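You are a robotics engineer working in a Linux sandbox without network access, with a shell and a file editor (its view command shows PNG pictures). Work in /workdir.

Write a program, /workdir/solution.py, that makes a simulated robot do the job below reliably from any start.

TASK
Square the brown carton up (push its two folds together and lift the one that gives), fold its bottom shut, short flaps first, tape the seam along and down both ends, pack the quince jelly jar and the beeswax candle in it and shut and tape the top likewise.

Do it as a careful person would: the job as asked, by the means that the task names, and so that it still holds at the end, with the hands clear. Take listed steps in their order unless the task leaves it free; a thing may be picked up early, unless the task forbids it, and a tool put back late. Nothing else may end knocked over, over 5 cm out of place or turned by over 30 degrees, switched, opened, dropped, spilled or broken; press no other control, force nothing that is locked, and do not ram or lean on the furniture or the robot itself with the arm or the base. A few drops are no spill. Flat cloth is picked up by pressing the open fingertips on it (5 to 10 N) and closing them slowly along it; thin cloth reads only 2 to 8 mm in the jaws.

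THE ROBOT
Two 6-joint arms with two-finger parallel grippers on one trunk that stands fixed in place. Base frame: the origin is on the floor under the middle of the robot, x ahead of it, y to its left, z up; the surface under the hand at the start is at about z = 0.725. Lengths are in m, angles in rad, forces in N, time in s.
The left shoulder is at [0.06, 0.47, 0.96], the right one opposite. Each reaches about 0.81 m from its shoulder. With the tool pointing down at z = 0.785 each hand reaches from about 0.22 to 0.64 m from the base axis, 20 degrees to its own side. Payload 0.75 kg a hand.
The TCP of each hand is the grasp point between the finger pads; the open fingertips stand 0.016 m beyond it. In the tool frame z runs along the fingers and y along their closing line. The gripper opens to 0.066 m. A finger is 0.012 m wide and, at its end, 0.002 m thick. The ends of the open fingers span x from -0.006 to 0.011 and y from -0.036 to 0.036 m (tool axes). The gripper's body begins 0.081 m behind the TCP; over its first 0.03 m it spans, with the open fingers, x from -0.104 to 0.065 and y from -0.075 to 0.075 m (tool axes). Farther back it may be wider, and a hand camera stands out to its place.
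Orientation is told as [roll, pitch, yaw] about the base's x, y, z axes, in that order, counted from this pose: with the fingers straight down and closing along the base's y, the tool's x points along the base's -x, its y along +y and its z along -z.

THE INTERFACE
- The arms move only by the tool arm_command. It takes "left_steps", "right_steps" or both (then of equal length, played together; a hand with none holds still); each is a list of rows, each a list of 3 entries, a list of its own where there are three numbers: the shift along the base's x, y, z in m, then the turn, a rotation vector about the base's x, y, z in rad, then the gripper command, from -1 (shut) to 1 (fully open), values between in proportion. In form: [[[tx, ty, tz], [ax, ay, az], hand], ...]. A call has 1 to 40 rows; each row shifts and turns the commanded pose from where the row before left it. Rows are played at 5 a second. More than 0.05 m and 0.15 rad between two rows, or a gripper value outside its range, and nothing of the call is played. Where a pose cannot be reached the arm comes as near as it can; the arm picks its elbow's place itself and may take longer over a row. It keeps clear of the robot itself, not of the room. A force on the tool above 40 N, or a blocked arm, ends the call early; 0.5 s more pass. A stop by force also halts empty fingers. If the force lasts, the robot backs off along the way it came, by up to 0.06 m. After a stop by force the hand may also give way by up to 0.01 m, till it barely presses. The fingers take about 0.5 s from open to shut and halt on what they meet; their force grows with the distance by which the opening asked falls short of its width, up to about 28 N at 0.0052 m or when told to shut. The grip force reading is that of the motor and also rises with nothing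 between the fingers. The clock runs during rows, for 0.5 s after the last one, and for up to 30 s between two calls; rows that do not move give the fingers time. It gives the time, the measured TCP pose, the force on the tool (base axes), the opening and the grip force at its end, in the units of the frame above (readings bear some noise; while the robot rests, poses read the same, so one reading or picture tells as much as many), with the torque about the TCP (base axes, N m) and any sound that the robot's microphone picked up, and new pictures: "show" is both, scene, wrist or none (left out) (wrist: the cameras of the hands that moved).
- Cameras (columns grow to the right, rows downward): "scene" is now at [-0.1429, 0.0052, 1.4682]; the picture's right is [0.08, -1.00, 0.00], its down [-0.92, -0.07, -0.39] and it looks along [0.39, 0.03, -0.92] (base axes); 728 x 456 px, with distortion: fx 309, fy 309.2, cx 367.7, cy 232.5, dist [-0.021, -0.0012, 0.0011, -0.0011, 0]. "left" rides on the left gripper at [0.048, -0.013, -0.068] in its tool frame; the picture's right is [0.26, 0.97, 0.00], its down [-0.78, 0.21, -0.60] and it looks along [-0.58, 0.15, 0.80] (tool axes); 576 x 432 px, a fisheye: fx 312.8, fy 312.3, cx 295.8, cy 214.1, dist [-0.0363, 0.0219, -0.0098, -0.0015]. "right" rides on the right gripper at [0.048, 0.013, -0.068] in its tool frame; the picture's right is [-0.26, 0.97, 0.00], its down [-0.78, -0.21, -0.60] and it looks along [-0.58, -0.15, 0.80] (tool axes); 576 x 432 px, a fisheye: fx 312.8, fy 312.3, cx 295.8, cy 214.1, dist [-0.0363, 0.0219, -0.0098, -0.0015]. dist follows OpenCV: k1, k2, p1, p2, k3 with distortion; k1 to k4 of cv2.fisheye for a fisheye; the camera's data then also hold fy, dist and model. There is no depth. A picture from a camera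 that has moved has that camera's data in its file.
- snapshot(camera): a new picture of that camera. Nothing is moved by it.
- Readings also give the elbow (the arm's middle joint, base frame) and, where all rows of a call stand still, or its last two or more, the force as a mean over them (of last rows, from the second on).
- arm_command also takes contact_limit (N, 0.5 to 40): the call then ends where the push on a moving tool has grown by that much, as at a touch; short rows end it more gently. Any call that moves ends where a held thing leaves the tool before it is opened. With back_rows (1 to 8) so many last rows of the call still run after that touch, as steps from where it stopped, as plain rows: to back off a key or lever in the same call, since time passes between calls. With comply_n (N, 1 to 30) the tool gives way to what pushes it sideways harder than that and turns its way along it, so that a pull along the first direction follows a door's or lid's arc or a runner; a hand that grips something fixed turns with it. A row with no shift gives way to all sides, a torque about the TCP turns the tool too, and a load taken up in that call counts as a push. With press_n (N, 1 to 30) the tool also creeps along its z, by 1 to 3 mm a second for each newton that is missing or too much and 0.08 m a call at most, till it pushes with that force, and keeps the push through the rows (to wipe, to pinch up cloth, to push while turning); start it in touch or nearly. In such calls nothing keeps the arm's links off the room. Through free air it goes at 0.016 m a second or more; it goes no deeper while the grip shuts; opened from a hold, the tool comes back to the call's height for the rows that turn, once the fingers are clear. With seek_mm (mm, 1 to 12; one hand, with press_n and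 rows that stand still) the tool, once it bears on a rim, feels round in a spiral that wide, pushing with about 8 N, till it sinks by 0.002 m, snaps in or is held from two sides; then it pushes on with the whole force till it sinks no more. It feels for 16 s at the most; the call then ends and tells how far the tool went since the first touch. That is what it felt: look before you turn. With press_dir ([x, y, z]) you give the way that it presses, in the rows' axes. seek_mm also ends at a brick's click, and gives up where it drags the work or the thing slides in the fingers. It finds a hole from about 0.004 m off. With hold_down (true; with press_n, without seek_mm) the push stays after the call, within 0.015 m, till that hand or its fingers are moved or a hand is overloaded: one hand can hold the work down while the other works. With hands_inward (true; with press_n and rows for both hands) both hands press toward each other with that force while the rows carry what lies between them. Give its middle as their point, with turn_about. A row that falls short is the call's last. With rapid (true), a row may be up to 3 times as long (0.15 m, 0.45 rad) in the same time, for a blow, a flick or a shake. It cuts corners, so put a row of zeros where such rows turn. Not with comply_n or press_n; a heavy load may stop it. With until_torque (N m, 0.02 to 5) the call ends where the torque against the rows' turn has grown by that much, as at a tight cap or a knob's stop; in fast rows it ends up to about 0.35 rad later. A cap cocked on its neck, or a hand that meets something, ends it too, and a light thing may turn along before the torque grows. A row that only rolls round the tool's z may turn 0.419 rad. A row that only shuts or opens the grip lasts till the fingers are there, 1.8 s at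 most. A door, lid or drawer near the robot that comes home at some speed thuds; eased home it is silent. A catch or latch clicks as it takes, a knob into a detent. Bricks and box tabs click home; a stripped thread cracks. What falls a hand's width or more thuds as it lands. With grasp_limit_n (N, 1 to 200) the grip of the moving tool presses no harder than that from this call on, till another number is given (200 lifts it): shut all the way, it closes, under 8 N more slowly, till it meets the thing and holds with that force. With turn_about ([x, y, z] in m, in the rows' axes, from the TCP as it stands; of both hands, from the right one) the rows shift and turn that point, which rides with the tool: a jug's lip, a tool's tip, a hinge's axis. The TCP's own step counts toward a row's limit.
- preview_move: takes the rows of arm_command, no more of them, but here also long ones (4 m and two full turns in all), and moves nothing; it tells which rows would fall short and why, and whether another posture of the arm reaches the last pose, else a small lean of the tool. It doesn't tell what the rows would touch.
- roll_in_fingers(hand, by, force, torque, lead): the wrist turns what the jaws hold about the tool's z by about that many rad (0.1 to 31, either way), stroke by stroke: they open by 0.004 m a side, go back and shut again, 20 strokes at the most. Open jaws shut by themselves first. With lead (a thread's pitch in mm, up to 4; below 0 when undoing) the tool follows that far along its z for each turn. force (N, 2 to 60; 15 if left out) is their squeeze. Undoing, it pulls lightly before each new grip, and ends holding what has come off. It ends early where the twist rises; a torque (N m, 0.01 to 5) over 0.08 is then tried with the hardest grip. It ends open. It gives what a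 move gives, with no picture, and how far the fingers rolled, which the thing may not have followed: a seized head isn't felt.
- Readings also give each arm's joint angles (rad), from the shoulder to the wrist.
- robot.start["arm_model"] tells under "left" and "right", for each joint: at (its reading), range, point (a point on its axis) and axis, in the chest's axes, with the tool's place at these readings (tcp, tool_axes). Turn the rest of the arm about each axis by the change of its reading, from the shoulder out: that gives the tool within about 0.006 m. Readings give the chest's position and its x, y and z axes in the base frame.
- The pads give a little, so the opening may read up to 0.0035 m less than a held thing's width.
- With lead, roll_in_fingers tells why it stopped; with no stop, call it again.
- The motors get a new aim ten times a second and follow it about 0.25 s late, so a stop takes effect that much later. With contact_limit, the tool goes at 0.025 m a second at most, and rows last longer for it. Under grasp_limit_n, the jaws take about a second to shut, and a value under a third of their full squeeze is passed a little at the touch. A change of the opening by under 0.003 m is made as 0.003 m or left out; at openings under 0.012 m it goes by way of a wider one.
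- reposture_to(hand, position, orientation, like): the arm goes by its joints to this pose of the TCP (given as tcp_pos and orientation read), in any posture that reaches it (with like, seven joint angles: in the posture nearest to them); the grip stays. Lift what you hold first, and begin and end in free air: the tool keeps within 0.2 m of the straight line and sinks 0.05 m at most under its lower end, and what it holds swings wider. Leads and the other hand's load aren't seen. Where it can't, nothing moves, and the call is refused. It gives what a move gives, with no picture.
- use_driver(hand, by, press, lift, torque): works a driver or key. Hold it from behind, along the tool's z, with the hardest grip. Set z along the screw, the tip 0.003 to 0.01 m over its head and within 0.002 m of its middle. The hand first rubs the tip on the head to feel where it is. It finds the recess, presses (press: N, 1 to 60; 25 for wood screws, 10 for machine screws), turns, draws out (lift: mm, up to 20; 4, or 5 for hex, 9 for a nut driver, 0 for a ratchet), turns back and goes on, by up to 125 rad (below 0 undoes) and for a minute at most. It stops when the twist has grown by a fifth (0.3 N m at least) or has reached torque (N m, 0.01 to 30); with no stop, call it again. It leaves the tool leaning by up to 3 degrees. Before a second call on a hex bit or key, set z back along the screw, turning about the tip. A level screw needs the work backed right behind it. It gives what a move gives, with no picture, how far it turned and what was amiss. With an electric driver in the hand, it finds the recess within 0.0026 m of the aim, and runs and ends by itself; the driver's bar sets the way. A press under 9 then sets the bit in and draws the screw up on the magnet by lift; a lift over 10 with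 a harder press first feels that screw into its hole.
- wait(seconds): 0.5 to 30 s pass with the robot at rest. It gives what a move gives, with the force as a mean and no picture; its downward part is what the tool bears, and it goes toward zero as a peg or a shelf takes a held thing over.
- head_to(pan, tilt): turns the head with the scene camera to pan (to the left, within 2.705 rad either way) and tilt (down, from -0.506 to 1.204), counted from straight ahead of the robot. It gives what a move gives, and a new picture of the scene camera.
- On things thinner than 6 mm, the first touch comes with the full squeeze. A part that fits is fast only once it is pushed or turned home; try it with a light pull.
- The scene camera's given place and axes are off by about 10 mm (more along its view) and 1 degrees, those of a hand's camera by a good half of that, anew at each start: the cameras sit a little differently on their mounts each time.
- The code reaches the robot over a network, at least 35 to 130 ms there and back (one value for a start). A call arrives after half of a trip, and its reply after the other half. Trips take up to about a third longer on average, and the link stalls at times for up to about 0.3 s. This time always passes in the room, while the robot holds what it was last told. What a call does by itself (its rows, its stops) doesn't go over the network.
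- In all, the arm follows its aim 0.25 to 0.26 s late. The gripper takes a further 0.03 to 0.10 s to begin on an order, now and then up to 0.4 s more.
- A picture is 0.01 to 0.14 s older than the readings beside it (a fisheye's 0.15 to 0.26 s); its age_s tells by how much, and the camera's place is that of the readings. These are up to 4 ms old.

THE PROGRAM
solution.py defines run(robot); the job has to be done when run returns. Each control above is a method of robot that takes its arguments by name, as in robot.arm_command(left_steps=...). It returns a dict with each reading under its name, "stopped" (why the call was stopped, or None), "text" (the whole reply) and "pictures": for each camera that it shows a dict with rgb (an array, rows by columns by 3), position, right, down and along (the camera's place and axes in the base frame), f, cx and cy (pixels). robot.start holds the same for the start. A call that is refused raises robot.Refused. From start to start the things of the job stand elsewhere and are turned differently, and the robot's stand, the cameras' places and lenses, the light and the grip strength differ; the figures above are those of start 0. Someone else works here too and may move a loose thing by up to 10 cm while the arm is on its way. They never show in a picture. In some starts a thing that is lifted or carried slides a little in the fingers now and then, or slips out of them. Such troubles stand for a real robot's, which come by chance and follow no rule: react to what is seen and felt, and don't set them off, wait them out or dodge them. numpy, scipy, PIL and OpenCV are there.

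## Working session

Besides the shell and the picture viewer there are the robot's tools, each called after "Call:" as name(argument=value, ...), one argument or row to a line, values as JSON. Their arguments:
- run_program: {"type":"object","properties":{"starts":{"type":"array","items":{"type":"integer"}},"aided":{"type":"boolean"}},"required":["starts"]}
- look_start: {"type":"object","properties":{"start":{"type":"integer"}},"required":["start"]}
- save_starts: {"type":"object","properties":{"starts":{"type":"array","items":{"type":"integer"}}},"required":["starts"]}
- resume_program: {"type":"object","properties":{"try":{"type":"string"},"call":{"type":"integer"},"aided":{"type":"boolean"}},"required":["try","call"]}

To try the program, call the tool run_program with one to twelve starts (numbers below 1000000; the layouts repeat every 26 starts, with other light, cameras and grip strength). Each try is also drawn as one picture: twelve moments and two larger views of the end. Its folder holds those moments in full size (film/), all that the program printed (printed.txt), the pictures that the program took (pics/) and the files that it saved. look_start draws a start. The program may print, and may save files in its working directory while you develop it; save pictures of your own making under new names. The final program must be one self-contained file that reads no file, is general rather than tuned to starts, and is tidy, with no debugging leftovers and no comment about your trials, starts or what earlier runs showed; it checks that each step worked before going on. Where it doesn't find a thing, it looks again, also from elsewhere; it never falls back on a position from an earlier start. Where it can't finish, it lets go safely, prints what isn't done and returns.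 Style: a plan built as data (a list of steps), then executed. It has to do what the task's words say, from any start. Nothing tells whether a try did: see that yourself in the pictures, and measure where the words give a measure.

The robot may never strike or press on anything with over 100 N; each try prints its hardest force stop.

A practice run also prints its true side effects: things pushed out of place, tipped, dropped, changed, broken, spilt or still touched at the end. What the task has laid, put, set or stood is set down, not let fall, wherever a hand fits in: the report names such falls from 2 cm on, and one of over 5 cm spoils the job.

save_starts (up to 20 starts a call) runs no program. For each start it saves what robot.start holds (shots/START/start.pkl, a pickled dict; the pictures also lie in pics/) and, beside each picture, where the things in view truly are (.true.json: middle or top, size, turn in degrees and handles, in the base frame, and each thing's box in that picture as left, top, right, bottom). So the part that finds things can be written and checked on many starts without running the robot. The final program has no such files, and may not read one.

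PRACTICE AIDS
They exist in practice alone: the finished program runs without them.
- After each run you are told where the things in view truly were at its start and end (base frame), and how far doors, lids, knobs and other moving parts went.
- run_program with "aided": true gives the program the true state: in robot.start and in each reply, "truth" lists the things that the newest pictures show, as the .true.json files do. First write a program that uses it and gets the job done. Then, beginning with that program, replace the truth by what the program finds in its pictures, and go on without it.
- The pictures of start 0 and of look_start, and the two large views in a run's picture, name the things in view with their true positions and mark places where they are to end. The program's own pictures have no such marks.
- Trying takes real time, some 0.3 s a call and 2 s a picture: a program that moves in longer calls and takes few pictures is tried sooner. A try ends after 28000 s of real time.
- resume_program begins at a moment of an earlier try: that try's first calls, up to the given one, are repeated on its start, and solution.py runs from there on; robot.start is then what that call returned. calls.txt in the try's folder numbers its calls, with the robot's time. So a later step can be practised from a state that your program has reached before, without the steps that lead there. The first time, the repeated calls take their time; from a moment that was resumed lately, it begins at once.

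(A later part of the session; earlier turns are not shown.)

```bash
cd /workdir/dev && cat eye3.py eye4.py job1.py
```

```text
class Rod:
    """A round rod or, with a higher power, a boxy one, along the last of its axes. colours: of its side and its ends."""

    def __init__(self, centre, size, colours, axes=np.eye(3), power=2):
        self.centre, self.half, self.colours, self.axes, self.power = np.array(centre), np.array(size) / 2, colours, axes, power
        turn = np.linspace(0, 2 * np.pi, int(np.clip(size[0] * 500, 14, 48)), endpoint=False) + .1
        ring = np.c_[np.cos(turn), np.sin(turn), 0 * turn]
        self.ring = ring / np.linalg.norm(ring, power, axis=1, keepdims=True) * self.half @ axes.T
        self.end, self.along = self.half[2] * axes[:, 2], np.linspace(-.9, .9, 2 + int(size[2] / .007))[:, None]

    def holds(self, points):
        q = np.abs((points - self.centre) @ self.axes) / (self.half - .0008)
        return (np.linalg.norm(q[..., :2], self.power, axis=-1) < 1) & (q[..., 2] < 1)

    def edges(self, eye):
        """Points of the rims and of the outline seen from the eye, and their tangents."""
        way = np.cross(self.axes[:, 2], eye - self.centre) @ self.axes * self.half
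        outline = np.sign(way) * np.abs(way) ** (1 / (self.power - 1))
        outline = outline / np.linalg.norm(outline, self.power) * self.half @ self.axes.T
        round_ = np.roll(self.ring, 1, 0) - np.roll(self.ring, -1, 0)
        points = [self.ring + self.end, self.ring - self.end, self.along * self.end + outline, self.along * self.end - outline]
        tangents = np.vstack([round_, round_, np.tile(self.end, (2 * len(self.along), 1))])
        return self.centre + np.vstack(points), tangents / np.linalg.norm(tangents, axis=1, keepdims=True)

    def patches(self):
        sides = [(self.ring[::2, None] + half * self.end).reshape(-1, 3) for half in np.array_split(.8 * self.along, 2)]
        ends = np.vstack([k * self.ring[::2] + end * self.end for k in (.5, .82) for end in (-1, 1)])
        return [(self.centre + points, self.colours[i // 2]) for i, points in enumerate(sides + [ends]) if self.colours[i // 2]]


def unhidden(points, eye, rods):
    rays = (eye - points) / np.linalg.norm(eye - points, axis=1, keepdims=True)
    path = points + np.arange(0, .16, .002)[:, None, None] * rays
    return ~np.any([rod.holds(path).any(0) for rod in rods], 0)


def rods_scorer(scene, rods, pose, row, hiders=(), strict=False):
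    """Scores rows of parameters by the edges and colours that are in view at this one. pose gives their origins and axes.
    If strict, no colour may be wanting."""
    origin, axes = (a[0] for a in pose(np.array([row])))

    def in_view(points):
        return unhidden(points, eye, rods) & unhidden(origin + points @ axes.T, scene.place, [*hiders, BOARD_ROD])
    eye = (scene.place - origin) @ axes
    points, tangents = (np.vstack(a) for a in zip(*[rod.edges(eye) for rod in rods]))
    points, tangents = (a[in_view(points)] for a in (points, tangents))
    patches = [(spots[seen], colour) for rod in rods for spots, colour in rod.patches() for seen in [in_view(spots)] if seen.sum() > 2]

    def score(rows, level, hidden_worth=.4):
        origin, axes = pose(rows)
        origin, axes = origin[:, None], axes.transpose(0, 2, 1)
        edge, hidden = scene.edginess(origin + points @ axes, tangents @ axes, level)
        hues = np.array([scene.hue(colour, origin + spots @ axes) for spots, colour in patches])
        return ((edge + hidden_worth * hidden).mean(1) + 1.5 * hues.mean(0)) * (ramp(hues.min(0), 0, .6) if strict else 1)
    return score


TRAY = TABLE + .005
BOARD_ROD = Rod([(BOARD[0] + BOARD[1]) / 2, 0, BOARD[3] - .005], [BOARD[1] - BOARD[0], 2 * BOARD[2], .01], (None, None), power=40)
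GUN_ROLL = np.array([-.1055, .059, -.001])
GUN = [Rod(GUN_ROLL, [.105, .105, .049], ('orange', 'orange')),
       Rod(GUN_ROLL, [.072, .072, .052], (None, 'green')),
       Rod([0, 0, 0], [.024, .024, .052], (None, 'black')),
       Rod([-.231, .033, 0], [.034, .02, .125], ('green', 'green'), Ry(np.pi / 2), 4)]
JAR, CANDLE = 'quince jelly jar', 'beeswax candle'
ITEMS = {JAR: [Rod([0, 0, .0535], [.047, .047, .024], ('orange', 'orange')),
               Rod([0, 0, .021], [.047, .047, .042], (None, None)),
               Rod([0, 0, .027], [.048, .048, .027], ('pale', None))],
         CANDLE: [Rod([0, 0, .0275], [.046, .046, .055], ('orange', 'orange'))]}


def on_level(z):
    """Makes poses of rows of x, y and yaw."""
    return lambda rows: (np.c_[rows[:, :2], np.full(len(rows), z)], Rot.from_rotvec(rows[:, 2:] * Z).as_matrix())


def circle(radius, count=16):
    return radius * np.array([heading(a) for a in np.arange(count) * 2 * np.pi / count])


def find_gun(scene):
    """The gun that lies on the table: its roller and its yaw, and how well it fits."""
    pose, spots = on_level(TABLE + .029), grid(np.arange(.2, .7, .006), np.arange(-.62, .1, .006), [TABLE + .054])
    core, roll = (scene.hue(c, spots[:, None] + circle(r)) for c, r in (('green', .026), ('orange', .044)))
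    middle = spots[(core + roll).argmax()]

    def about_roll(rows):
        origin, axes = pose(rows)
        return origin - axes @ (GUN_ROLL * [1, 1, 0]), axes
    rows = grid(middle[:1], middle[1:2], rad(np.arange(-180, 180, 10)))
    row = rows[rods_scorer(scene, GUN, about_roll, rows[18])(rows, 2).argmax()]
    score = rods_scorer(scene, GUN, about_roll, row)
    row = climb(score, row, [.005, .005, .09], (2, 1, 1, 0, 0, 0, 0), 80)
    return (about_roll(row[None])[0][0], row[2]), score(row[None], 0, 0)[0]


def find_held_gun(scene, roller, axes, grip, hiders):
    """The gun's roller and axes near the given ones, and how well they fit. grip: where in it the hand holds it."""
    spread = np.array([.006, .0035, .005, .06, .12, .07])
    pivot = axes.T @ (grip - roller)

    def pose(rows):
        turned = axes @ Rot.from_rotvec(rows[:, 3:]).as_matrix()
        return grip + rows[:, :3] @ axes.T - turned @ pivot, turned

    def fit(row, share, levels):
        score = rods_scorer(scene, GUN, pose, row, hiders)
        row = climb(lambda rows, level: score(rows, level) - .02 * ((rows / spread) ** 2).sum(1), row, share * spread, levels)
        return score(row[None], 0)[0], row
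    row = max((fit(np.r_[0, 0, 0, 0, swivel, 0], .8, (2, 2, 1, 1, 1, 0)) for swivel in (-.14, 0, .14)), key=lambda fit: fit[0])[1]
    quality, row = fit(row, .3, (1, 0, 0, 0, 0, 0, 0))
    return tuple(a[0] for a in pose(row[None])), quality


def find_item(scene, name, around, reach):
    """The foot of a thing that stands on the tray or on the table, and how well it fits."""
    def scorer(row, z):
        return rods_scorer(scene, ITEMS[name], on_level(z), row, strict=True)

    def fit(row):
        z = TRAY if scene.hue('green', np.r_[row[:2], TRAY] + circle(.035)[None])[0] > .25 else TABLE
        score = scorer(row, z)
        row = climb(score, row, [.004, .004, 0], (1, 1, 0, 0, 0), 64)
        return np.r_[row[:2], z], score(row[None], 0, 0)[0]
    shifts = np.arange(-reach, reach, .006)
    tried = grid(around[0] + shifts, around[1] + shifts, [0])
    return max(map(fit, peaks(tried, scorer(np.r_[around[:2], 0], TRAY)(tried, 1), [.02, .02, 1], 5)), key=lambda fit: fit[1])


WORKING_GAZE, OTHER_GAZES = (0., .95), ((.4, 1.15), (-.4, 1.15))


class Eyes:
    def __init__(self, arms):
        self.arms, self.mount = arms, np.zeros(6)

    def gaze(self, pan, tilt):
        return self.arms.note(self.arms.robot.head_to(pan=pan, tilt=tilt))['pictures']['scene']

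    def calibrate(self):
        self.mount = camera_mount([self.gaze(*gaze) for gaze in ((.6, 1.2), (-.6, 1.2), (0., 1.2), WORKING_GAZE)])

    def scene(self, camera='scene'):
        picture = self.arms.note(self.arms.robot.snapshot(camera=camera))['pictures'][camera]
        return Scene(picture, self.mount * (camera == 'scene'))

    def search(self, name, finder, enough):
        """What the finder sees well enough, if need be with the head turned elsewhere."""
        found, quality = finder(self.scene())
        if quality < enough:
            others = [finder(Scene(self.gaze(*gaze), self.mount)) for gaze in OTHER_GAZES]
            found, quality = max(others, key=lambda fit: fit[1])
            self.gaze(*WORKING_GAZE)
        print('   seen', name, 'q %.2f' % quality)  #D
        demand(quality >= enough, f'the {name} is not to be seen')
        return found

    def carton(self, priors):
        return self.search('carton', lambda scene: max((find_carton(scene, prior) for prior in priors), key=lambda fit: fit[1]), 1.27)

    def carton_stayed(self, carton):
        found, quality = find_carton(self.scene(), carton, rigid=True)
        print('   stayed? %.0f mm q %.2f' % (found.off(carton) * 1e3, quality))  #D
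        return found.off(carton) < .009 and quality > 1.05

    def gun(self):
        return self.search('tape gun', find_gun, 2.2)

    def held_gun(self, roller, axes, grip, box):
        """The gun's roller and axes; the given ones, if too little of it shows."""
        hider = Rod(box.top - .085 * Z, [LONG + 2 * CARD, WIDE + 2 * CARD, .17], (None, None), Rz(box.yaw), 40)
        seen, quality = find_held_gun(self.scene(), roller, axes, grip, [hider])
        print('   held q %.2f' % quality, np.round((seen[0] - roller) @ axes * 1e3), np.degrees(rvec(axes.T @ seen[1])).round(1))  #D
        return seen if quality > 1.6 else (roller, axes)

    def item(self, name):
        return self.search(name, lambda scene: find_item(scene, name, (.45, .27), .26), 2.7)

    def item_under_hand(self, name, foot, within):
        seen, quality = find_item(self.scene('left'), name, foot, .04)
        print('   under hand q %.2f' % quality, np.round((seen - foot) * 1e3))  #D
        return quality > 2.5 and np.linalg.norm(seen - foot) < within

    def clutter(self):
        """Points of the table that other things take up, and those of them that tall things do."""
        scene, spots = self.scene(), grid(np.arange(.22, .8, .006), np.arange(-.45, .55, .006), [TABLE])
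        tray = spots[(scene.hue('green', spots[:, None] + circle(.003, 4) + .012 * Z) > .7) & (spots[:, 1] > 0)]
        tall = [spots[scene.hue('white', spots[:, None] + circle(.003, 4)) > .7], np.array([[1., 0, 0]])]
        (roller, yaw), quality = find_gun(scene)
        if quality > 2.2:
            tall += [roller + rod.edges(Z)[0] @ Rz(yaw).T for rod in GUN]
        for name in ITEMS:
            foot, quality = find_item(scene, name, (.45, .27), .26)
            if quality > 2.7:
                tall.append(foot + circle(.025))
        return np.vstack(tall + [tray])[:, :2], np.vstack(tall)[:, :2]

    def bare_pieces(self, box):
        """How many pieces of the strip are wanting on the seam and at the top of the near end."""
        scene = self.scene()
        seam = [box.top + (k - 5.5) * CELL * box.u + CARD / 2 * Z for k in range(12)]
        spots = np.array(seam + [box.top - (LONG / 2 + CARD) * box.u - down * Z for down in (.008, .023)])[:, None]
        on, beside = (scene.project(spots + np.outer([-aside, aside], box.d)) for aside in (.01, .043))
        orange = scene.warm + scene.light / 2200
        print('   tape', pixels(orange, on).mean(1).round(2), pixels(orange, beside).mean(1).round(2))  #D
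        return int((pixels(orange, on).mean(1) < np.median(pixels(orange, beside)) + .075).sum())


REST = {h: Way([.35, -SIDE[h] * .42, .98], R0) for h in HANDS}


def squaring_room(flat, low, tall):
    """The room round the flat carton, and the room for the hands at its folds."""
    rim = [(a, b) for a in np.linspace(-.168, .168, 17) for b in (-.117, .117)]
    rim += [(a, b) for a in (-.168, .168) for b in np.linspace(-.1, .1, 11)]
    hands = [(a, b) for a in (-.2, -.23, -.26, -.295) for b in (-.03, 0, .03)] + [(a, b) for a in (.2, .235) for b in (-.02, .02)]
    axes = np.array([flat.u, flat.t])[:, :2]
    return low.query(flat.c[:2] + np.array(rim) @ axes)[0].min(), tall.query(flat.c[:2] + np.array(hands) @ axes)[0].min()


def squaring_place(flat, low, tall):
    """Where the flat carton has room to be squared and then taken by its near flaps."""
    low, tall = cKDTree(low), cKDTree(tall)
    ranked = []
    for x in np.arange(.38, .475, .01):
        for y in np.arange(-.08, .045, .01):
            for yaw in rad(np.arange(-115, -64, 5)):
                place = flat.but(x=x, y=y, yaw=yaw)
                rim, hands = squaring_room(place, low, tall)
                nearest = x - .045 * np.cos(yaw) - .1 * abs(np.cos(yaw))
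                cost = 10 * max(0, .015 - rim) + 10 * max(0, .025 - hands) + max(0, .44 - nearest) + .05 * flat.off(place)
                ranked.append((cost, len(ranked), place))
    at_start = squaring_room(flat, low, tall)[0]

    def with_the_way(entry):
        rim = min(squaring_room(flat.toward(entry[2], k), low, tall)[0] for k in (.2, .4, .6, .8))
        return entry[0] + 5 * max(0, min(.012, at_start) - rim)
    return min(sorted(ranked)[:60], key=with_the_way)[2]


TAPING = {'inverted': dict(x=.395, y=-.06, yaw=rad(-36)), 'upright': dict(x=.425, y=-.055, yaw=rad(-36))}


def carried(held, carton, place, lift):
    """The poses of hands that hold the standing carton, once it is at another place."""
    A = Rz(place.yaw - carton.yaw)
    return {h: Way(place.c + A @ (way.p - carton.c) + lift * Z, A @ way.R) for h, way in held.items()}


FLIPPED = Rz(np.pi) @ R0
GUN_GRIP, GUN_NOSE, GUN_MASS = np.array([-.2, .034, -.007]), np.array([.01, .034, -.029]), np.array([-.125, .045, 0])
GUN_WEIGHT, SWIVEL, NEAR_LEAN = 4.4, 38, 54


def gun_in_hand(swivel):
    """The gun's roller and axes in the tool's frame, when it has swivelled so many degrees between the pads."""
    axes = (Ry(-rad(swivel)) @ FLIPPED).T
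    return -axes @ GUN_GRIP, axes


def gun_raised(roller, yaw, angle, turn=0., lift=0.):
    """The gun's roller and axes, once it is tipped up over its nose from where it lies."""
    axes = Rz(yaw + rad(turn)) @ Ry(rad(angle))
    return roller + Rz(yaw) @ GUN_NOSE - axes @ GUN_NOSE + lift * (Z - .7 * X), axes


def gun_rolling(way, lean):
    """The gun's axes as it rolls along a level way, its handle leaning ahead."""
    down, across = -np.cos(rad(lean)) * Z - np.sin(rad(lean)) * way, np.cross(Z, way)
    return np.column_stack([down, np.cross(across, down), across])


def holding(roller, axes, in_hand, force=(0, 0, 0), grip=None):
    R = axes @ in_hand[1].T
    arm = R @ in_hand[0]
    return Way(roller - arm, R, force, grip, np.cross(arm, force))
SQUEEZE = 8
ITEMS, TRAY = {'quince jelly jar': .066, 'beeswax candle': .061}, .73
```

```bash
cd /workdir/dev && cat job2.py job3.py
```

```text
def leaning(lean, toward, closing):
    """A tool that points down, and by lean toward a level direction."""
    return frame(np.sin(lean) * toward - np.cos(lean) * Z, closing)


def in_turn(stages):
    """From a list of poses for both hands to a list of poses for each."""
    return {h: [stage[h] for stage in stages] for h in stages[0]}


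def rolled(hand, point, R):
    """Of the two rolls of a tool, the one that keeps its wrist from the limits."""
    def strain(R):
        way = eased(hand, tip_at(point, R))
        return abs(ik(hand, way.p, way.R)[0][5] - .5)
    return min((R, R @ Rz(np.pi)), key=strain)


class Job:
    def __init__(self, robot):
        self.arms = Arms(robot)
        self.eyes = Eyes(self.arms)
        self.carton, self.perhaps = Carton('lying', .42, 0., -np.pi / 2, rad(2)), []
        self.gun_home, self.gun_astray, self.in_hand, self.carrying, self.parted = None, False, None, None, 0

    def rest(self, hands=HANDS):
        arms = self.arms
        hands = [h for h in hands if np.linalg.norm(arms.goal[h].p - REST[h].p) > .01]
        if hands:
            arms.move({h: eased(h, arms.goal[h].moved(max(0, .97 - arms.goal[h].p[2]) * Z)) for h in hands})
            arms.travel({h: REST[h] for h in hands})

    def look(self, **changes):
        """Takes the hands away and finds the carton: as it is expected, or as it has perhaps turned out."""
        self.carton = self.carton.but(**changes)
        self.arms.world(carton=self.carton)  #D
        self.rest()
        self.carton, self.perhaps = self.eyes.carton([self.carton] + self.perhaps), []
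        self.arms.world(carton=self.carton)  #D
        return self.carton

    def hover(self, poses):
        """Brings the hands to poses(carton), and anew if the carton has been moved meanwhile."""
        settled = False
        for _ in range(4):
            before = self.carton
            self.arms.travel(poses(before))
            if settled or self.eyes.carton_stayed(before):
                return before
            settled = self.look().off(before) < .006
        raise Trouble('the carton does not stay in one place')

    def begin(self):
        self.rest()
        self.eyes.calibrate()
        self.look()

    def drag_flat(self, place):
        arms = self.arms

        def on(flat, h, z, force=(0, 0, 0)):
            return tip_at(np.r_[(flat.c + SIDE[h] * .1 * flat.u)[:2], z], frame(-Z, -flat.u), force, -1)
        flat = self.hover(lambda flat: {h: on(flat, h, TABLE + .1) for h in HANDS})
        arms.place({h: on(flat, h, TABLE + .03) for h in HANDS}, .003)
        level = {h: arms.touch([h], TABLE + 2 * CARD) for h in HANDS}
        pull = {h: 2.5 * unit(on(place, h, 0).p - on(flat, h, 0).p + 1e-6) for h in HANDS}
        arms.move({h: [on(flat, h, level[h], -6 * Z)] + [on(flat.toward(place, k), h, level[h], pull[h] - 6 * Z) for k in np.linspace(.05, 1, 6)]
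                   + [on(place, h, level[h], -4 * Z), on(place, h, level[h] + .01), on(place, h, TABLE + .1)] for h in HANDS}, step=.012, turn=.06)
        self.look(x=place.x, y=place.y, yaw=place.yaw)

    def push_folds(self, lifts):
        """Pushes the two folds together and lifts the right one. lifts: the fingertips' heights over the table;
        it opens best where they meet the folds between the two layers."""
        arms = self.arms

        def poke(flat, h, point, force=(0, 0, 0), roll=0.):
            """The left hand pushes with its shut fingers, the right one with the outer of its open ones."""
            if h == 'left':
                R = leaning(rad(33 + 10 * roll), flat.u, -flat.u) @ Rz(roll * np.pi / 2)
                return tip_at(point + roll * (.006 * Z - .006 * flat.u), R, force, -1)
            R = leaning(rad(18), -flat.u, -flat.u)
            return tip_at(point + .033 * R[:, 1], R, force, 1)

        def beside(flat, h, out, z):
            return np.r_[(flat.fold(h) + SIDE[h] * out * flat.u)[:2], z]

        def tips():
            return {h: arms.at(h).tip - (h == 'right') * .033 * arms.at(h).R[:, 1] for h in HANDS}

        def span():
            return np.linalg.norm(tips()['right'] - tips()['left'])
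        if self.carton.angle < rad(12):
            self.carton = self.carton.but(angle=rad(2))
        flat = self.hover(lambda flat: {h: poke(flat, h, beside(flat, h, .012, TABLE + .11)) for h in HANDS})
        u, begun = flat.u, flat.angle
        arms.place({h: poke(flat, h, beside(flat, h, .016, TABLE + .024)) for h in HANDS}, .003, step=.02)
        over = {h: poke(flat, h, 0 * Z).tip[2] for h in HANDS}
        level = {h: arms.touch([h], TABLE + over[h]) - over[h] + lifts[h] for h in HANDS}
        level['right'] += max(0, WIDE * np.sin(begun) - .016)
        print(level)  #D
        arms.place({h: poke(flat, h, beside(flat, h, .014, level[h])) for h in HANDS}, .001, step=.005)
        arms.show('ready')  #D
        down = {'left': .7 * Z, 'right': 0 * Z}
        arms.move({h: [poke(flat, h, beside(flat, h, out, level[h]), -SIDE[h] * force * u - down[h]) for out, force in ((.012, 0), (0, 1), (0, 6))]
                   for h in HANDS}, step=.004)
        arms.show('pressed')  #D
        start, first_span = tips(), span()
        print('span', first_span)  #D

        def raised(angle, force, roll=0.):
            angle = max(rad(angle), begun)
            lift = WIDE * ((np.cos(angle) - np.cos(begun)) * u + (np.sin(angle) - np.sin(begun)) * Z)
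            along = unit(LONG * u + WIDE * (np.cos(angle) * u + np.sin(angle) * Z))
            return {'left': poke(flat, 'left', np.r_[start['left'][:2], level['left']], force * (along @ u) * u - (1 - roll) * down['left'], roll),
                    'right': poke(flat, 'right', np.r_[start['right'][:2], level['right']] + lift, -force * along)}

        def gives():
            if MOCK: return True  #D
            if begun > rad(20):
                return True
            for angle, force in ((7, 18), (14, 17), (25, 15), (35, 11)):
                if abs(span() - LONG - WIDE) > .022:
                    return False
                arms.move(raised(angle, force), step=.008)
                arms.show(str(angle)); print(first_span - span())  #D
            return first_span - span() > .007
        gave = gives()
        if gave:
            arms.move(in_turn([raised(48, 7), raised(60, 6), raised(62, 6, .5), raised(64, 6, 1)]), step=.008)
            arms.show('rolled')  #D
            arms.move(in_turn([raised(a, 6, 1) for a in (76, 88, 100)]), step=.008)
            arms.move(in_turn([raised(a, 5, 1) for a in (108, 115)]), step=.008)
            arms.show('up'); arms.snap()  #D
            arms.wait(6)
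            arms.move(in_turn([raised(100, 3, 1), raised(85, 2, 1), raised(70, 0, 1)]), step=.008)
        else:
            arms.move({h: arms.at(h).moved(SIDE[h] * .005 * u) for h in HANDS}, step=.008)
        arms.move({h: [arms.goal[h].moved(SIDE[h] * .015 * u), arms.goal[h].moved(SIDE[h] * .02 * u + .1 * Z)] for h in HANDS}, step=.015)
        self.look(angle=rad(70) if gave else begun)

    def square(self):
        for left, right in ((.0015, .007), (.001, .006), (.0015, .0085), (.003, .007), (.001, .005)):
            if self.carton.angle > rad(52):
                return
            for _ in range(3 * int(self.carton.angle < rad(20))):
                place = squaring_place(self.carton, *self.eyes.clutter())
                if self.carton.off(place) < .014:
                    break
                self.drag_flat(place)
            self.push_folds({'left': left, 'right': right})
            print('>> try', left, right, np.degrees(self.carton.angle).round())  #D
        demand(self.carton.angle > rad(52), 'the carton would not open')

    def nudge(self, place):
        """Pushes the lying carton by the near edge of its upper flap."""
        arms = self.arms

        def behind(tube, h, gap, up=0.):
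            edge = tube.c + WIDE / 2 * tube.d + (WALL / 2 + FLAP + .01 + gap) * tube.t + SIDE[h] * .085 * tube.u
            return tip_at(edge + (up - .015) * Z, frame(-Z, -tube.u), grip=-1)
        tube = self.hover(lambda tube: {h: behind(tube, h, .015, .06) for h in HANDS})
        arms.place({h: behind(tube, h, .015) for h in HANDS}, .004)
        arms.move({h: [behind(tube.toward(place, k), h, 0) for k in np.linspace(0, 1, 5)] + [behind(place, h, .015), behind(place, h, .015, .06)]
                   for h in HANDS}, step=.01, turn=.06)
        self.look(x=place.x, y=place.y, yaw=place.yaw)

    def stand(self, stance):
        """Takes the lying carton by its near short flaps and stands it on its far end."""
        arms, goal = self.arms, Carton(stance, .33, 0., -np.pi / 2)
        if self.carton.stance == stance:
            return
        for _ in range(3):
            tube = self.carton
            if tube.x - .1 * abs(np.cos(tube.yaw)) > .425:
                break
            self.nudge(tube.but(x=max(.445, tube.x + .02), yaw=-np.pi / 2))

        def pinch(tube, h, lean=50, deep=.032, up=-.024, c=None, turn=0.):
            R, A = leaning(rad(lean), -tube.t, -tube.u), rot(-turn * tube.u)
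            tip = SIDE[h] * (LONG + CARD) / 2 * tube.u + (WALL / 2 + FLAP - deep) * tube.t + up * tube.d
            return tip_at((tube.c if c is None else c) + A @ tip, A @ R)
        tube = self.hover(lambda tube: {h: pinch(tube, h, 25, -.025, .015).moved(.09 * Z, grip=1) for h in HANDS})
        arms.place({h: pinch(tube, h, 25, -.025, .015) for h in HANDS}, .004)
        arms.place({h: [pinch(tube, h, *stage) for stage in ((28, -.012, .003), (32, 0, -.008), (39, .012, -.018), (45, .022, -.023), ())]
                    for h in HANDS}, .003, step=.01, turn=.06)
        arms.set_grip({h: -1 for h in HANDS}, 6, grasp_limit_n=200)
        arms.show('pinch')  #D
        demand(all(.001 < arms.opening(h) < .008 for h in HANDS), 'the flaps were missed')
        square, high = tube.but(angle=np.pi / 2), TABLE + .15

        def lifted(k, z):
            middle = np.r_[(tube.c + k * (goal.c - tube.c))[:2], z]
            return {h: pinch(square.toward(square.but(yaw=goal.yaw), k), h, c=middle, turn=k * np.pi / 2) for h in HANDS}
        self.perhaps = [goal]
        arms.move(in_turn([lifted(0, square.c[2] + .03)] + [lifted(k, min(high, square.c[2] + .04 + .2 * k)) for k in np.linspace(.1, 1, 10)]),
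                  step=.012, turn=.06)
        arms.place(lifted(1, min(high, goal.c[2] + .035)), .003, step=.012)
        arms.show('turned')  #D
        arms.touch(HANDS, lifted(1, goal.c[2])['left'].tip[2])
        arms.show('down')  #D
        arms.set_grip({h: .3 for h in HANDS})
        arms.move({h: eased(h, arms.goal[h].moved(.06 * Z - .02 * arms.goal[h].R[:, 2])) for h in HANDS}, step=.015)
        self.carton, self.perhaps = goal, [tube]
        demand(self.look().stance == stance, 'the carton did not stand')

    def fold_short(self):
        """Creases the two short flaps against their walls and, holding them so, turns the carton for taping."""
        arms = self.arms

        def arc(box, h, angle, force=0., radius=.045):
            out, angle = SIDE[h] * box.u, rad(angle)
            R = rolled(h, box.top + LONG / 2 * out + .04 * Z, leaning(rad(8), -out, box.u))
            inward = -np.cos(angle) * out - np.sin(angle) * Z
            on_flap = box.top - .004 * Z + (LONG / 2 - radius * np.sin(angle)) * out + radius * np.cos(angle) * Z
            return tip_at(on_flap - .004 * inward - .012 * R[:, 0] + .034 * np.sign(R[:, 1] @ out) * R[:, 1], R, force * inward, 1)
        box = self.hover(lambda box: {h: arc(box, h, -20, radius=.1) for h in HANDS})
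        arms.place({h: arc(box, h, -25) for h in HANDS}, .003)
        arms.move({h: [arc(box, h, a, 4 * (a > 0)) for a in np.linspace(-10, 125, 10)] + [arc(box, h, 125)] for h in HANDS}, step=.008)
        arms.show('in')  #D
        for grip in (0, -.5, -1):
            arms.set_grip({h: grip for h in HANDS}, 5, grasp_limit_n=15)
        arms.show('creased')  #D
        demand(all(.0045 < arms.opening(h) < .02 for h in HANDS), 'a short flap was not folded')
        place, held = box.but(**TAPING[box.stance]), {h: arms.at(h) for h in HANDS}
        self.carton = box.toward(place, .5).but(flaps=SHORT_FOLDED)
        arms.move(in_turn([carried(held, box, box.toward(place, k), .01) for k in np.linspace(0, 1, 7)] + [carried(held, box, place, -.002)]), step=.012, turn=.06)
        arms.show('carried')  #D
        arms.set_grip({h: .4 for h in HANDS}, 3, grasp_limit_n=200)
        arms.move({h: [arms.goal[h].moved(.02 * Z, grip=.7), eased(h, arms.goal[h].moved(.11 * Z))] for h in HANDS}, step=.015)
        self.look(**TAPING[box.stance])

    def fold_long(self):
        """Creases one long flap after the other, the second hand backing the carton."""
        arms = self.arms

        def arc(box, h, angle, force=0., radius=.05, push=0.):
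            out, angle = -SIDE[h] * box.d, rad(angle)
            R = rolled(h, box.top + WIDE / 2 * out + .04 * Z, leaning(rad(41 - 5 * SIDE[h]), -out, box.d))
            inward = -np.cos(angle) * out - np.sin(angle) * Z
            on_flap = box.top + (WIDE / 2 - radius * np.sin(angle)) * out + radius * np.cos(angle) * Z
            return eased(h, tip_at(on_flap - .004 * inward, R, force * inward - push * out, -1))

        def crease(h, backing):
            """Follows the flap round, pushing the harder the less it gives."""
            angle, force = 0., 5.
            arms.move({h: arc(box, h, 0, 1), **backing(1)}, step=.006)
            for _ in range(16):
                arms.move({h: arc(box, h, angle + 14, force), **backing(force * np.cos(rad(angle)))}, step=.006)
                tip = arms.at(h).tip - box.top
                reached = np.degrees(np.arctan2(WIDE / 2 + .004 + SIDE[h] * tip @ box.d, tip[2]))
                print('crease', h, round(reached), round(np.hypot(WIDE / 2 + SIDE[h] * tip @ box.d, tip[2]), 3), force)  #D
                force = min(force + 2.5, 15) if reached < angle + 8 else max(force - 1, 6)
                angle = max(angle, reached)
                if angle > 60:
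                    return arms.move(in_turn([{h: arc(box, h, a, f), **backing(0)} for a, f in ((80, 7), (90, 8), (90, 13))]), step=.006)
            raise Trouble('a long flap would not fold')
        if self.carton.off(self.carton.but(**TAPING[self.carton.stance])) > .045 and not self.carton.flaps[2]:
            self.fold_short()
        box = self.hover(lambda box: {h: arc(box, h, -25, radius=.1) for h in HANDS})
        beside = arc(box, 'left', 0, radius=.015).moved(.018 * box.d)
        arms.place({'right': arc(box, 'right', -20), 'left': beside}, .003)
        crease('right', lambda force: {'left': arc(box, 'left', 0, force, .015)})
        arms.show('one')  #D
        arms.place({'left': [beside, arc(box, 'left', -20)]}, .003, step=.01)
        crease('left', lambda force: {'right': arc(box, 'right', 90, 13, push=.7 * force)})
        arms.show('two')  #D
        arms.wait(3)
        arms.move({h: [arc(box, h, 90, 5), arc(box, h, 50), eased(h, arc(box, h, 40).moved(.05 * Z - SIDE[h] * .05 * box.d))] for h in HANDS}, step=.015)
        self.look(flaps=CREASED)

    def hold_shut(self):
        """The left hand presses both long flaps down, astride the seam near its end."""
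        arms = self.arms

        def astride(box, z, force=0., grip=1):
            return {'left': tip_at(box.top - .06 * box.u + z * Z, leaning(rad(25), box.u, -box.d), -force * Z, grip)}
        box = self.hover(lambda box: astride(box, .1))
        arms.place(astride(box, .05))
        arms.move(in_turn([astride(box, *stage) for stage in ((.024, 0, 1), (.022, 8, .9), (.016, 15, .7), (.008, 18, .5), (0, 18, .3))]), step=.006)
        arms.move(astride(box, arms.at('left').tip[2] - box.top[2], 20, .1), step=.006)
        arms.show('hold', 'left')  #D
        demand(arms.at('left').tip[2] < box.top[2] + .017, 'the long flaps would not go down')
        self.carton = self.eyes.carton([box.but(flaps=SHUT)])
        demand(self.carton.off(box) < .025, 'the carton gave way under the hand')
```

```bash
cd /workdir/dev && cat job4.py job5.py dbg.py truth.py
```

```text
    def gun_stages(self, home):
        stages = (45, -4, 0), (52, -10, 0), (60, -20, 0), (67, -33, 0), (74, -50, .02), (82, -70, .04), (90, -90, .06)
        return [holding(*gun_raised(*home, *stage), self.in_hand).moved(force=(GUN_WEIGHT if stage[2] else 2) * Z) for stage in stages]

    def sight_gun(self):
        """Sees how the gun truly lies to the hand as it is read."""
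        at = self.arms.at('right')
        roller, axes = self.eyes.held_gun(at.p + at.R @ self.in_hand[0], at.R @ self.in_hand[1])
        self.in_hand = at.R.T @ (roller - at.p), at.R.T @ axes
        self.arms.load['right'] = GUN_WEIGHT, self.in_hand[0] + self.in_hand[1] @ GUN_MASS

    def take_gun(self):
        """Lifts the gun's handle in a loose grip, so that it swivels, and then stands the gun up."""
        arms = self.arms

        def turned(gun, about):
            """The gun turned about a point of its own, till the wrist can reach the way that it lies."""
            handle = gun[0] + Rz(gun[1]) @ GUN_GRIP - SH['right']
            yaw = min(gun[1], np.arctan2(handle[1], handle[0]) - rad(12))
            return gun[0] + (Rz(gun[1]) - Rz(yaw)) @ about, yaw
        seen = self.eyes.gun()
        for _ in range(4):
            grasp = holding(*gun_raised(*turned(seen, GUN_GRIP), 0), gun_in_hand(0))
            arms.travel({'right': grasp.moved(.2 * Z, grip=1)})
            before, seen = seen, self.eyes.gun()
            if np.linalg.norm(seen[0] - before[0]) < .012 and abs(seen[1] - before[1]) < .1:
                break
        home = turned(before, GUN_NOSE)
        arms.place({'right': grasp.moved(.055 * Z)}, .003)
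        arms.place({'right': grasp}, step=.015)
        arms.set_grip({'right': -1}, 8, grasp_limit_n=12)
        arms.show('grip', 'right')  #D
        arms.move({'right': [holding(*gun_raised(*home, a), gun_in_hand(a)).moved(force=2 * Z) for a in np.linspace(5, SWIVEL, 8)]}, step=.015)
        arms.set_grip({'right': -1}, 5, grasp_limit_n=200)
        self.gun_home, self.in_hand = turned(before, GUN_MASS), gun_in_hand(SWIVEL)
        arms.move({'right': self.gun_stages(home)}, step=.015)
        arms.goal['right'] = arms.goal['right'].moved()
        self.sight_gun()
        arms.world(gun=self.in_hand)  #D

    def return_gun(self):
        arms, home = self.arms, self.gun_home
        stages = self.gun_stages(home)[::-1]
        arms.place({'right': stages[0].moved()}, .003, step=.02)
        self.sight_gun()
        stages = self.gun_stages(home)[::-1]
        arms.goal['right'], arms.load['right'] = arms.goal['right'].moved(force=GUN_WEIGHT * Z), None
        arms.move({'right': stages}, step=.012)
        arms.show('nose down', 'right'); arms.snap()  #D
        arms.set_grip({'right': -1}, 4, grasp_limit_n=12)
        arms.move({'right': [holding(*gun_raised(*home, a), gun_in_hand(a)).moved(force=2 * (a > 0) * Z) for a in np.linspace(SWIVEL - 3, 0, 8)]}, step=.012)
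        arms.show('down', 'right'); arms.snap()  #D
        arms.set_grip({'right': 1}, 4, grasp_limit_n=200)
        arms.world(gun=None, box=None)  #D
        self.in_hand = None
        arms.shift('right', .15 * Z, step=.02)
        self.rest(['right'])

    def gun_at(self, point, lean, force=(0, 0, 0)):
        return {'right': holding(point, gun_rolling(-self.carton.u, lean), self.in_hand, force)}

    def roller(self):
        at = self.arms.at('right')
        return at.p + at.R @ self.in_hand[0]

    def told(self, tag):  #D
        arms, ahead = self.arms, -self.carton.u; v = self.roller() - self.carton.top; F = arms.force('right')  #D
        print(tag, '%4.0f %3.0f %4.0f' % (v @ ahead * 1e3, v @ np.cross(Z, ahead) * 1e3, v[2] * 1e3), 'F %.0f %.0f' % (F @ ahead, F[2]), 'op', arms.opening('right'), ''.join(s[0] for s in arms.sounds))  #D

    def roll(self, start, end, into, lean, force, enough=99):
        """Presses the roller on at start, rolls it to end or till enough pieces have been heard to stick, and lifts it.
        Tells how many have stuck since the strip last parted."""
        arms, off, along, heard = self.arms, start - .014 * into, unit(end - start), len(self.arms.sounds)

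        def stuck():
            return ' '.join(arms.sounds[heard:]).split('snap')[-1].count('rip')
        arms.place(self.gun_at(np.r_[off[:2], max(off[2], self.carton.on_seam(0, .008)[2])], lean), .004, step=.015, turn=.07)
        self.sight_gun()
        arms.place(self.gun_at(off, lean), step=.012, turn=.07)
        depth = 0.
        for _ in range(3):
            arms.move(self.gun_at(start + depth * into, lean, force * into), step=.004)
            self.told('press')  #D
            gap = np.clip((self.roller() - start) @ into - depth, -.01, .01)
            gap *= not self.eyes.mock  #D
            if abs(gap) < .003:
                break
            depth += .8 * gap
        before = self.roller()
        self.sight_gun()
        depth += (self.roller() - before) @ into
        aim = (self.roller() - start) @ along
        count, due = stuck(), aim + (CELL + .002 if stuck() else .6 * CELL)
        while count < enough and aim < (end - start) @ along + .009:
            left = (end - self.roller()) @ along
            if left < .002:
                break
            if (self.roller() - start) @ along > due and force < 12:
                force += 2
                print('harder', force)  #D
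            else:
                aim += np.clip(left, .004, .008)
            arms.move(self.gun_at(start + aim * along + depth * into, lean, force * into), step=.003, turn=.03)
            if stuck() != count:
                count, due = stuck(), (self.roller() - start) @ along + CELL + .002
        self.told('rolled'); arms.sounds += ['rip'] * 9 * self.eyes.mock  #D
        last = start + (self.roller() - start) @ along * along + depth * into
        arms.move(in_turn([self.gun_at(last - up * into, lean) for up in (0, .016)]), step=.006)
        return stuck()

    def lay(self, pieces, start, end, into, lean, enough=99):
        """Rolls till at least so many pieces stick in one pass: if need be again, harder, and from a little elsewhere."""
        along = unit(end - start)
        for force, back, aside in ((7, 0, 0), (9, .007, 0), (9, -.005, .008), (9, .007, -.008), (9, 0, .015), (9, 0, -.015)):
            shift = aside * self.carton.d
            if self.roll(start + shift - back * along, end + shift, into, lean, force, enough) >= pieces:
                return
        raise Trouble('the tape would not stick')

    def tape_far_end(self):
        arms, box = self.arms, self.carton
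        arms.world(box=(box.top - .085 * Z, np.column_stack([box.u, box.d, Z]), np.array([.1035, .068, .085])))  #D
        arms.move(self.gun_at(box.on_seam(-.15) - .1 * box.d, -8), step=.02)
        self.lay(3, box.on_end(1, .039), box.on_end(1, .004), -box.u, -8)
        arms.move(self.gun_at(box.on_seam(-.128, .014), -8), step=.01)
        arms.sounds.clear()

    def tape_seam(self):
        """Once the first pieces keep the flaps down, the left hand makes way."""
        arms, box = self.arms, self.carton
        self.lay(3, box.on_seam(-.093), box.on_seam(-.042), -Z, 13)
        hand = arms.at('left')
        arms.move({'left': [hand, hand.moved(.02 * Z), hand.moved(.05 * Z - .06 * box.u + .14 * box.d)]}, step=.008)
        arms.travel({'left': Way([.34, .24, 1.], self.beside_seam(0)['left'].R, grip=0)})
        self.lay(6, box.on_seam(-.05), box.on_seam(.058), -Z, 15)
        self.lay(3, box.on_seam(.05), box.on_seam(.094), -Z, NEAR_LEAN)

    def beside_seam(self, back, force=0.):
        box = self.carton
        R = leaning(rad(42), -box.d, box.u)
        return {'left': eased('left', tip_at(box.top + .015 * box.u + .042 * box.d + .002 * Z - back * R[:, 2], R, -force * Z, 0))}

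    def tape_near_end(self):
        """The left hand keeps the carton in its place. At the end the gun is drawn off, which cuts the strip."""
        arms, box = self.arms, self.carton
        arms.place(self.beside_seam(.04), .004)
        arms.move(in_turn([self.beside_seam(.004), self.beside_seam(0, 12)]), step=.006)
        arms.show('held', 'left')  #D
        self.lay(2, box.on_end(-1, .005), box.on_end(-1, .044), box.u, NEAR_LEAN, 3)
        print('whole', 'snap' not in arms.sounds)  #D
        arms.move(in_turn([self.gun_at(box.on_end(-1, down) - out * box.u, lean) for out, down, lean in ((.025, .04, 40), (.05, .03, 30), (.055, -.035, 22))]), step=.008, turn=.06)
        arms.move(self.gun_at(box.on_seam(.14, .02) - .13 * box.d, 10), step=.015)
        if self.eyes.mock: arms.sounds += ['snap']  #D
        if arms.sounds[-1] != 'snap':
            raise Trouble('the tape was not cut')
        arms.move(in_turn([self.beside_seam(0), self.beside_seam(.06)]), step=.008)
        self.rest(['left'])
        self.look(taped=True)

    def clasp(self, spot, pitch, place, tipped):
        """Takes the inverted carton by its end walls between the pads of the outer fingers, and sets it down
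        at place, tipped away from the robot. spot: how far toward the far wall and the top from its middle."""
        arms = self.arms

        def between(box, k, lift=0., force=0., gap=0., up=0.):
            now, angle = box.toward(place, k), k * rad(tipped)
            A = Rz(now.yaw + np.pi / 2) @ Ry(angle)
            middle = np.array([now.x, now.y, TABLE + HEIGHT['inverted'] * np.cos(angle) + (WIDE + CARD) / 2 * np.sin(angle) + lift])
            ways = {}
            for h in HANDS:
                out, R = -SIDE[h] * Y, Ry(rad(pitch)) @ leaning(rad(22), SIDE[h] * Y, Y)
                point = [spot[0], 0, spot[1]] + (LONG / 2 + .002 + gap) * out + .033 * SIDE[h] * R[:, 1]
                ways[h] = tip_at(middle + A @ point + up * (Z - .4 * X), A @ R, -force * A @ out, 1)
            return ways
        box = self.hover(lambda box: between(box, 0, gap=.07, up=.06))
        arms.place(between(box, 0, gap=.015), .003)
        arms.move(in_turn([between(box, 0), between(box, 0, 0, SQUEEZE), between(box, 0, .012, SQUEEZE)]), step=.005)
        arms.show('clamped'); arms.snap()  #D
        arms.move(in_turn([between(box, k, .018, SQUEEZE) for k in np.linspace(.05, .5, 6)]), step=.01, turn=.06)
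        arms.show('half'); arms.snap()  #D
        arms.move(in_turn([between(box, k, .018, SQUEEZE) for k in np.linspace(.58, 1, 6)]), step=.01, turn=.06)
        arms.show('carried'); arms.snap()  #D
        arms.move(in_turn([between(box, 1, -.006, SQUEEZE), between(box, 1, -.002)]), step=.006)
        arms.show('down'); arms.snap()  #D
        arms.move(in_turn([between(box, 1, gap=.015), {h: eased(h, way) for h, way in between(box, 1, gap=.025, up=.05).items()}]), step=.012)
        self.carton = place
        arms.world(carton=place)  #D
        self.rest()
        self.look()

    def straighten(self):
        self.clasp((0, WALL / 2 - .014), -15, self.carton.but(x=.44, y=0., yaw=-np.pi / 2), 0)

    def lay_down(self):
        """Tips the inverted carton, so that it lies with its open end toward the robot."""
        self.clasp((-WIDE / 2 + .012, -.015), -63, Carton('lying', .45, 0., -np.pi / 2, taped=True), 90)

    def pack(self, name, side):
        """Sets a thing on the carton's floor, on its far (1) or near (-1) side. The hand's camera faces the free side."""
        arms, height = self.arms, ITEMS[name]

        def holding_top(foot, box, up=0., grip=None):
            across = side * np.cross(Z, box.u)
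            return {'left': Way(foot + (height - .002 + up) * Z, leaning(rad(8), across, np.cross(Z, across)), grip=grip)}
        seen = self.eyes.item(name)
        for _ in range(4):
            foot = np.r_[seen[:2], TRAY]
            arms.travel(holding_top(foot, self.carton, .09, 1))
            seen = self.eyes.item(name)
            if np.linalg.norm(seen[:2] - foot[:2]) < .012:
                break
        arms.place(holding_top(foot, self.carton, .035))
        arms.show('over', 'left'); arms.snap('left')  #D
        arms.place(holding_top(foot, self.carton), step=.012)
        arms.snap('left')  #D
        arms.set_grip({'left': -1}, 7, grasp_limit_n=14)
        arms.show('grip', 'left')  #D
        arms.move(in_turn([holding_top(foot, self.carton, .02), holding_top(foot, self.carton, .19)]), step=.02)
        box = self.look()
        floor = np.r_[(box.c + side * .029 * np.cross(Z, box.u))[:2], TABLE + .005]
        arms.place(holding_top(floor, box, .19), step=.025)
        arms.show('above', 'left'); arms.snap('left'); arms.snap()  #D
        arms.place(holding_top(floor, box, .03), step=.015)
        arms.touch('left', .045)
        arms.show('down', 'left'); arms.snap('left'); arms.snap()  #D
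        arms.set_grip({'left': 1}, 4, grasp_limit_n=200)
        arms.move(holding_top(floor, box, .15), step=.02)
        print(arms.snap('left') and arms.T[name])  #D
import pickle, copy
STATES = {}
def _pack(v):
    if isinstance(v, Way): return ('__way', v.p.copy(), v.R.copy(), v.wrench.copy(), v.grip)
    if type(v).__name__ == 'Carton': return ('__carton', {n: getattr(v, n) for n in ('stance', 'x', 'y', 'yaw', 'angle', 'flaps', 'taped')})
    if isinstance(v, dict): return {k: _pack(x) for k, x in v.items()}
    return copy.deepcopy(v)
def _unpack(v):
    if isinstance(v, tuple) and len(v) == 5 and isinstance(v[0], str) and v[0] == '__way': return Way(v[1], v[2], v[3][:3], v[4], v[3][3:])
    if isinstance(v, tuple) and len(v) == 2 and isinstance(v[0], str) and v[0] == '__carton': return Carton(**v[1])
    if isinstance(v, dict): return {k: _unpack(x) for k, x in v.items()}
    return v
np.set_printoptions(precision=3, suppress=True, linewidth=200)
class Dbg(Arms):
    quiet = False
    def __init__(s, robot):
        s.T = {}; s.now = {}; s.sounds = []; super().__init__(robot); s.note(robot.start)
        if 'RESUME' in globals(): s.__dict__.update(_unpack(pickle.loads(RESUME)))
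        if getattr(robot._r, 'mock', 0) is True: robot._r.pose = {h: (s.order[h].p, s.order[h].R) for h in HANDS}
    def note(s, r):
        if r.get('truth'):
            s.now = {t['name'].replace('brown carton ', ''): t for t in r['truth']}; s.T.update(s.now)
        for l in r.get('text', '').split('\n'):
            if 'out of reach' in l or 'sound' in l.lower() or 'heard' in l.lower(): print('   !!!' if 'reach' in l else '   ))', l[:200])
        if r.get('stopped'): print('   STOP', r['stopped'][:110])
        if hasattr(s, 'lead'): STATES[round(r.get('clock', s.last['clock']), 1)] = _pack({k: v for k, v in s.__dict__.items() if k not in ('robot', 'last', 'now', 'job')})
        return super().note(r)
    def world(s, **kw):
        if s.last.get('mock') or getattr(s.robot._r, 'mock', 0) is True: s.robot._r.world(**kw)
    def show(s, tag, *hs):
        for h in hs or HANDS:
            a, g = s.at(h), s.goal[h]
            print(tag, h[0], 't', s.last['clock'], *([np.degrees(joints(s.last, h)).round()] if s.last.get('mock') else []), 'p', a.p, 'e', np.round((a.p - g.p) * 1000), np.round(np.degrees(rvec(a.R @ g.R.T))), 'F', s.last[h + '_ft_force'], 'op', s.opening(h))
    def snap(s, c='scene', say=True):
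        r = s.note(s.robot.snapshot(camera=c))
        if say and r.get('truth'): s.state()
        return r['pictures'][c]
    def state(s):
        T = s.now; g = lambda n: ('%.0f' % (T[n]['now'] + 0.01)) if n in T else '?'
        w = [T[n]['now'] for n in ('left wall', 'right wall') if n in T] + [180 - T[n]['now'] for n in ('back wall',) if n in T]
        o = ['wall', '%.0f' % w[0] if w else '?']
        for e in ('bottom', 'top'): o += [e[0] + '[' + ' '.join(g(f'{k} {e} flap') for k in ('left', 'right', 'front', 'back')) + ']']
        for n, t in T.items():
            if n == 'brown carton' or ('tape gun' in n and getattr(s, 'gun', 0)): o.append(f"{n[-3:]} {t['centre']} y{t['yaw']} t{t['tilt']}")
            elif 'tape' in n and 'gun' not in n: o.append(str(t))
        print('   TRUE', *o)
def cpose(b):
    T = b.now; exs = []; eys = []
    for n, s in (('front bottom flap', -1), ('back bottom flap', 1), ('front top flap', 1), ('back top flap', -1)):
        if n in T: exs.append(s * np.array(T[n]['axis']))
    for n in ('left wall', 'back wall', 'right wall'):
        if n in T: eys.append(-np.array(T[n]['axis']))
    ex = unit(np.mean(exs, 0)); ey = np.mean(eys, 0); ey = unit(ey - ex * (ey @ ex)); ez = np.cross(ex, ey)
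    w = [T[n]['now'] for n in ('left wall', 'right wall') if n in T] + [180 - T[n]['now'] for n in ('back wall',) if n in T]
    th = rad(w[0]); c = np.array(T['brown carton']['centre']) + .0018 * ez + .0645 * (np.cos(th) * ex + np.sin(th) * ez)
    return c, np.column_stack([ex, ey, ez]), th
def stand(b):
    if getattr(b, 'expect', None) and b.last.get('mock'): return b.expect
    b.snap(); c, C, th = cpose(b); ex = unit(C[:, 0] * [1, 1, 0])
    if ex[1] > 0: ex = -ex
    return c + .0507 * Z, ex, np.cross(Z, ex)
def play(robot, steps, **state):
    """Runs steps, and keeps the whole state after each, to be resumed from."""
    j = Job(robot); j.arms.__dict__.pop('after', None); j.__dict__.update(_unpack(j.arms.__dict__.pop('jobstate', {}))); j.eyes.__dict__.update(_unpack(j.arms.__dict__.pop('eyestate', {}))); j.__dict__.update(state)
    if j.carton is not None: j.eyes.began = 1
    for st in steps:
        name, *args = st if isinstance(st, tuple) else (st,)
        print('==== STEP', name, *args, 't', j.arms.last['clock'])
        getattr(j, name)(*args)
        j.arms.wait(.5); t = round(j.arms.last['clock'], 1)
        STATES[t]['jobstate'] = _pack({k: v for k, v in j.__dict__.items() if k not in ('arms', 'eyes')})
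        STATES[t]['eyestate'] = _pack({k: v for k, v in j.eyes.__dict__.items() if k not in ('arms', 'b', 'robot')})
        STATES[t]['after'] = name
    return j
def rect_pts(c, size, yaw):
    A = Rz(rad(yaw)); g = np.array(np.meshgrid(np.linspace(-.5, .5, 30) * size[0], np.linspace(-.5, .5, 30) * size[1], [0])).reshape(3, -1).T
    return (np.array(c) + g @ A.T)[:, :2]
class Eyes:
    def __init__(s, arms): s.b = arms
    @property
    def mock(s): return getattr(s.b.robot._r, 'mock', 0) is True
    def begin(s):
        for pan, tilt in ((.6, 1.2), (-.6, 1.2), (0., 1.2), (0., .95)): s.b.note(s.b.robot.head_to(pan=pan, tilt=tilt))
    def carton(s, prior, **kw):
        b = s.b
        if s.mock and prior is not None and getattr(s, 'began', 0): c = prior
        else:
            b.snap(); c0, C, th = cpose(b); u, t = C[:, 0], C[:, 1]; d = np.cos(th) * u + np.sin(th) * C[:, 2]
            if prior is None: prior = Carton('lying', 0, 0, -np.pi / 2); s.began = 1
            if u @ prior.u < 0: u = -u
            if d @ (Z if prior.stance == 'lying' else prior.d) < 0: d = -d
            end = 'top' if t @ prior.t > 0 else 'bottom'
            if abs(t @ prior.t) < .7: print('WRONG STANCE', t); raise Trouble('stance')
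            g = lambda k, i: rad(b.now[f'{k} {end} flap']['now']) if f'{k} {end} flap' in b.now else prior.flaps[i]
            sh = ('left', 'right') if C[:, 0] @ u > 0 else ('right', 'left'); lo = ('front', 'back') if C[:, 2] @ d > 0 else ('back', 'front')
            c = prior.but(x=c0[0], y=c0[1], yaw=np.arctan2(u[1], u[0]), angle=np.arccos(u @ d), flaps=[g(k, i) for i, k in enumerate(sh + lo)])
            print('   carton', c.stance, c0, 'yaw %.1f angle %.1f' % (np.degrees(c.yaw), np.degrees(c.angle)), np.degrees(c.flaps).round())
        return c
    def gun(s):
        if not s.mock: s.b.snap(say=False)
        g = s.b.T.get('green tape gun') or {'handles': [[.27, -.38, .754]], 'yaw': 0}
        A = Rz(rad(g['yaw'])); return np.array(g['handles'][0]) + A @ [.234, -.034, 0], rad(g['yaw'])
    def held_gun(s, origin, axes):
        if s.mock: return origin, axes
        b = s.b; b.snap(say=False)
        g = b.T['green tape gun']; d = unit(np.array(g['centre']) - g['handles'][0]); a = b.at('right')
        y = -a.R[:, 1]; z = unit(np.cross(d, y)); x = rot(-z * np.arcsin(.185)) @ d
        o = np.array(g['handles'][0]) + .237 * x - .0275 * np.cross(z, x) + .0055 * z; A = np.column_stack([x, np.cross(z, x), z])
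        print('   gun seen', 'green tape gun' in b.now, 'off', np.round((o - origin) @ axes * 1000), np.degrees(rvec(axes.T @ A)).round(1))
        return o, A
    def item(s, name):
        if not s.mock: s.b.snap(say=False)
        return np.array(s.b.T[name]['centre'])
    def clutter(s):
        T = s.b.T; o, yaw = s.gun(); a = np.linspace(0, 2 * np.pi, 24); ring = np.c_[np.cos(a), np.sin(a)]
        l = T.get('carton leaflet') or {'centre': [.7, 0, 0], 'size': [.42, .193], 'yaw': -90}
        leaf = rect_pts(l['centre'], l['size'], l['yaw']); tray = rect_pts(T['gift tray']['centre'], T['gift tray']['size'], T['gift tray']['yaw'])
        g = np.vstack([[-.11, .058] + .055 * ring, .012 * ring, np.linspace([-.295, .045], [-.17, .045], 10), np.linspace([-.07, .09], [-.01, .026], 8)])
        tall = np.vstack([leaf, o[:2] + g @ Rz(yaw)[:2, :2].T] + [T[n]['centre'][:2] + .025 * ring for n in ('quince jelly jar', 'beeswax candle')])
        return np.vstack([tall, tray]), tall
```

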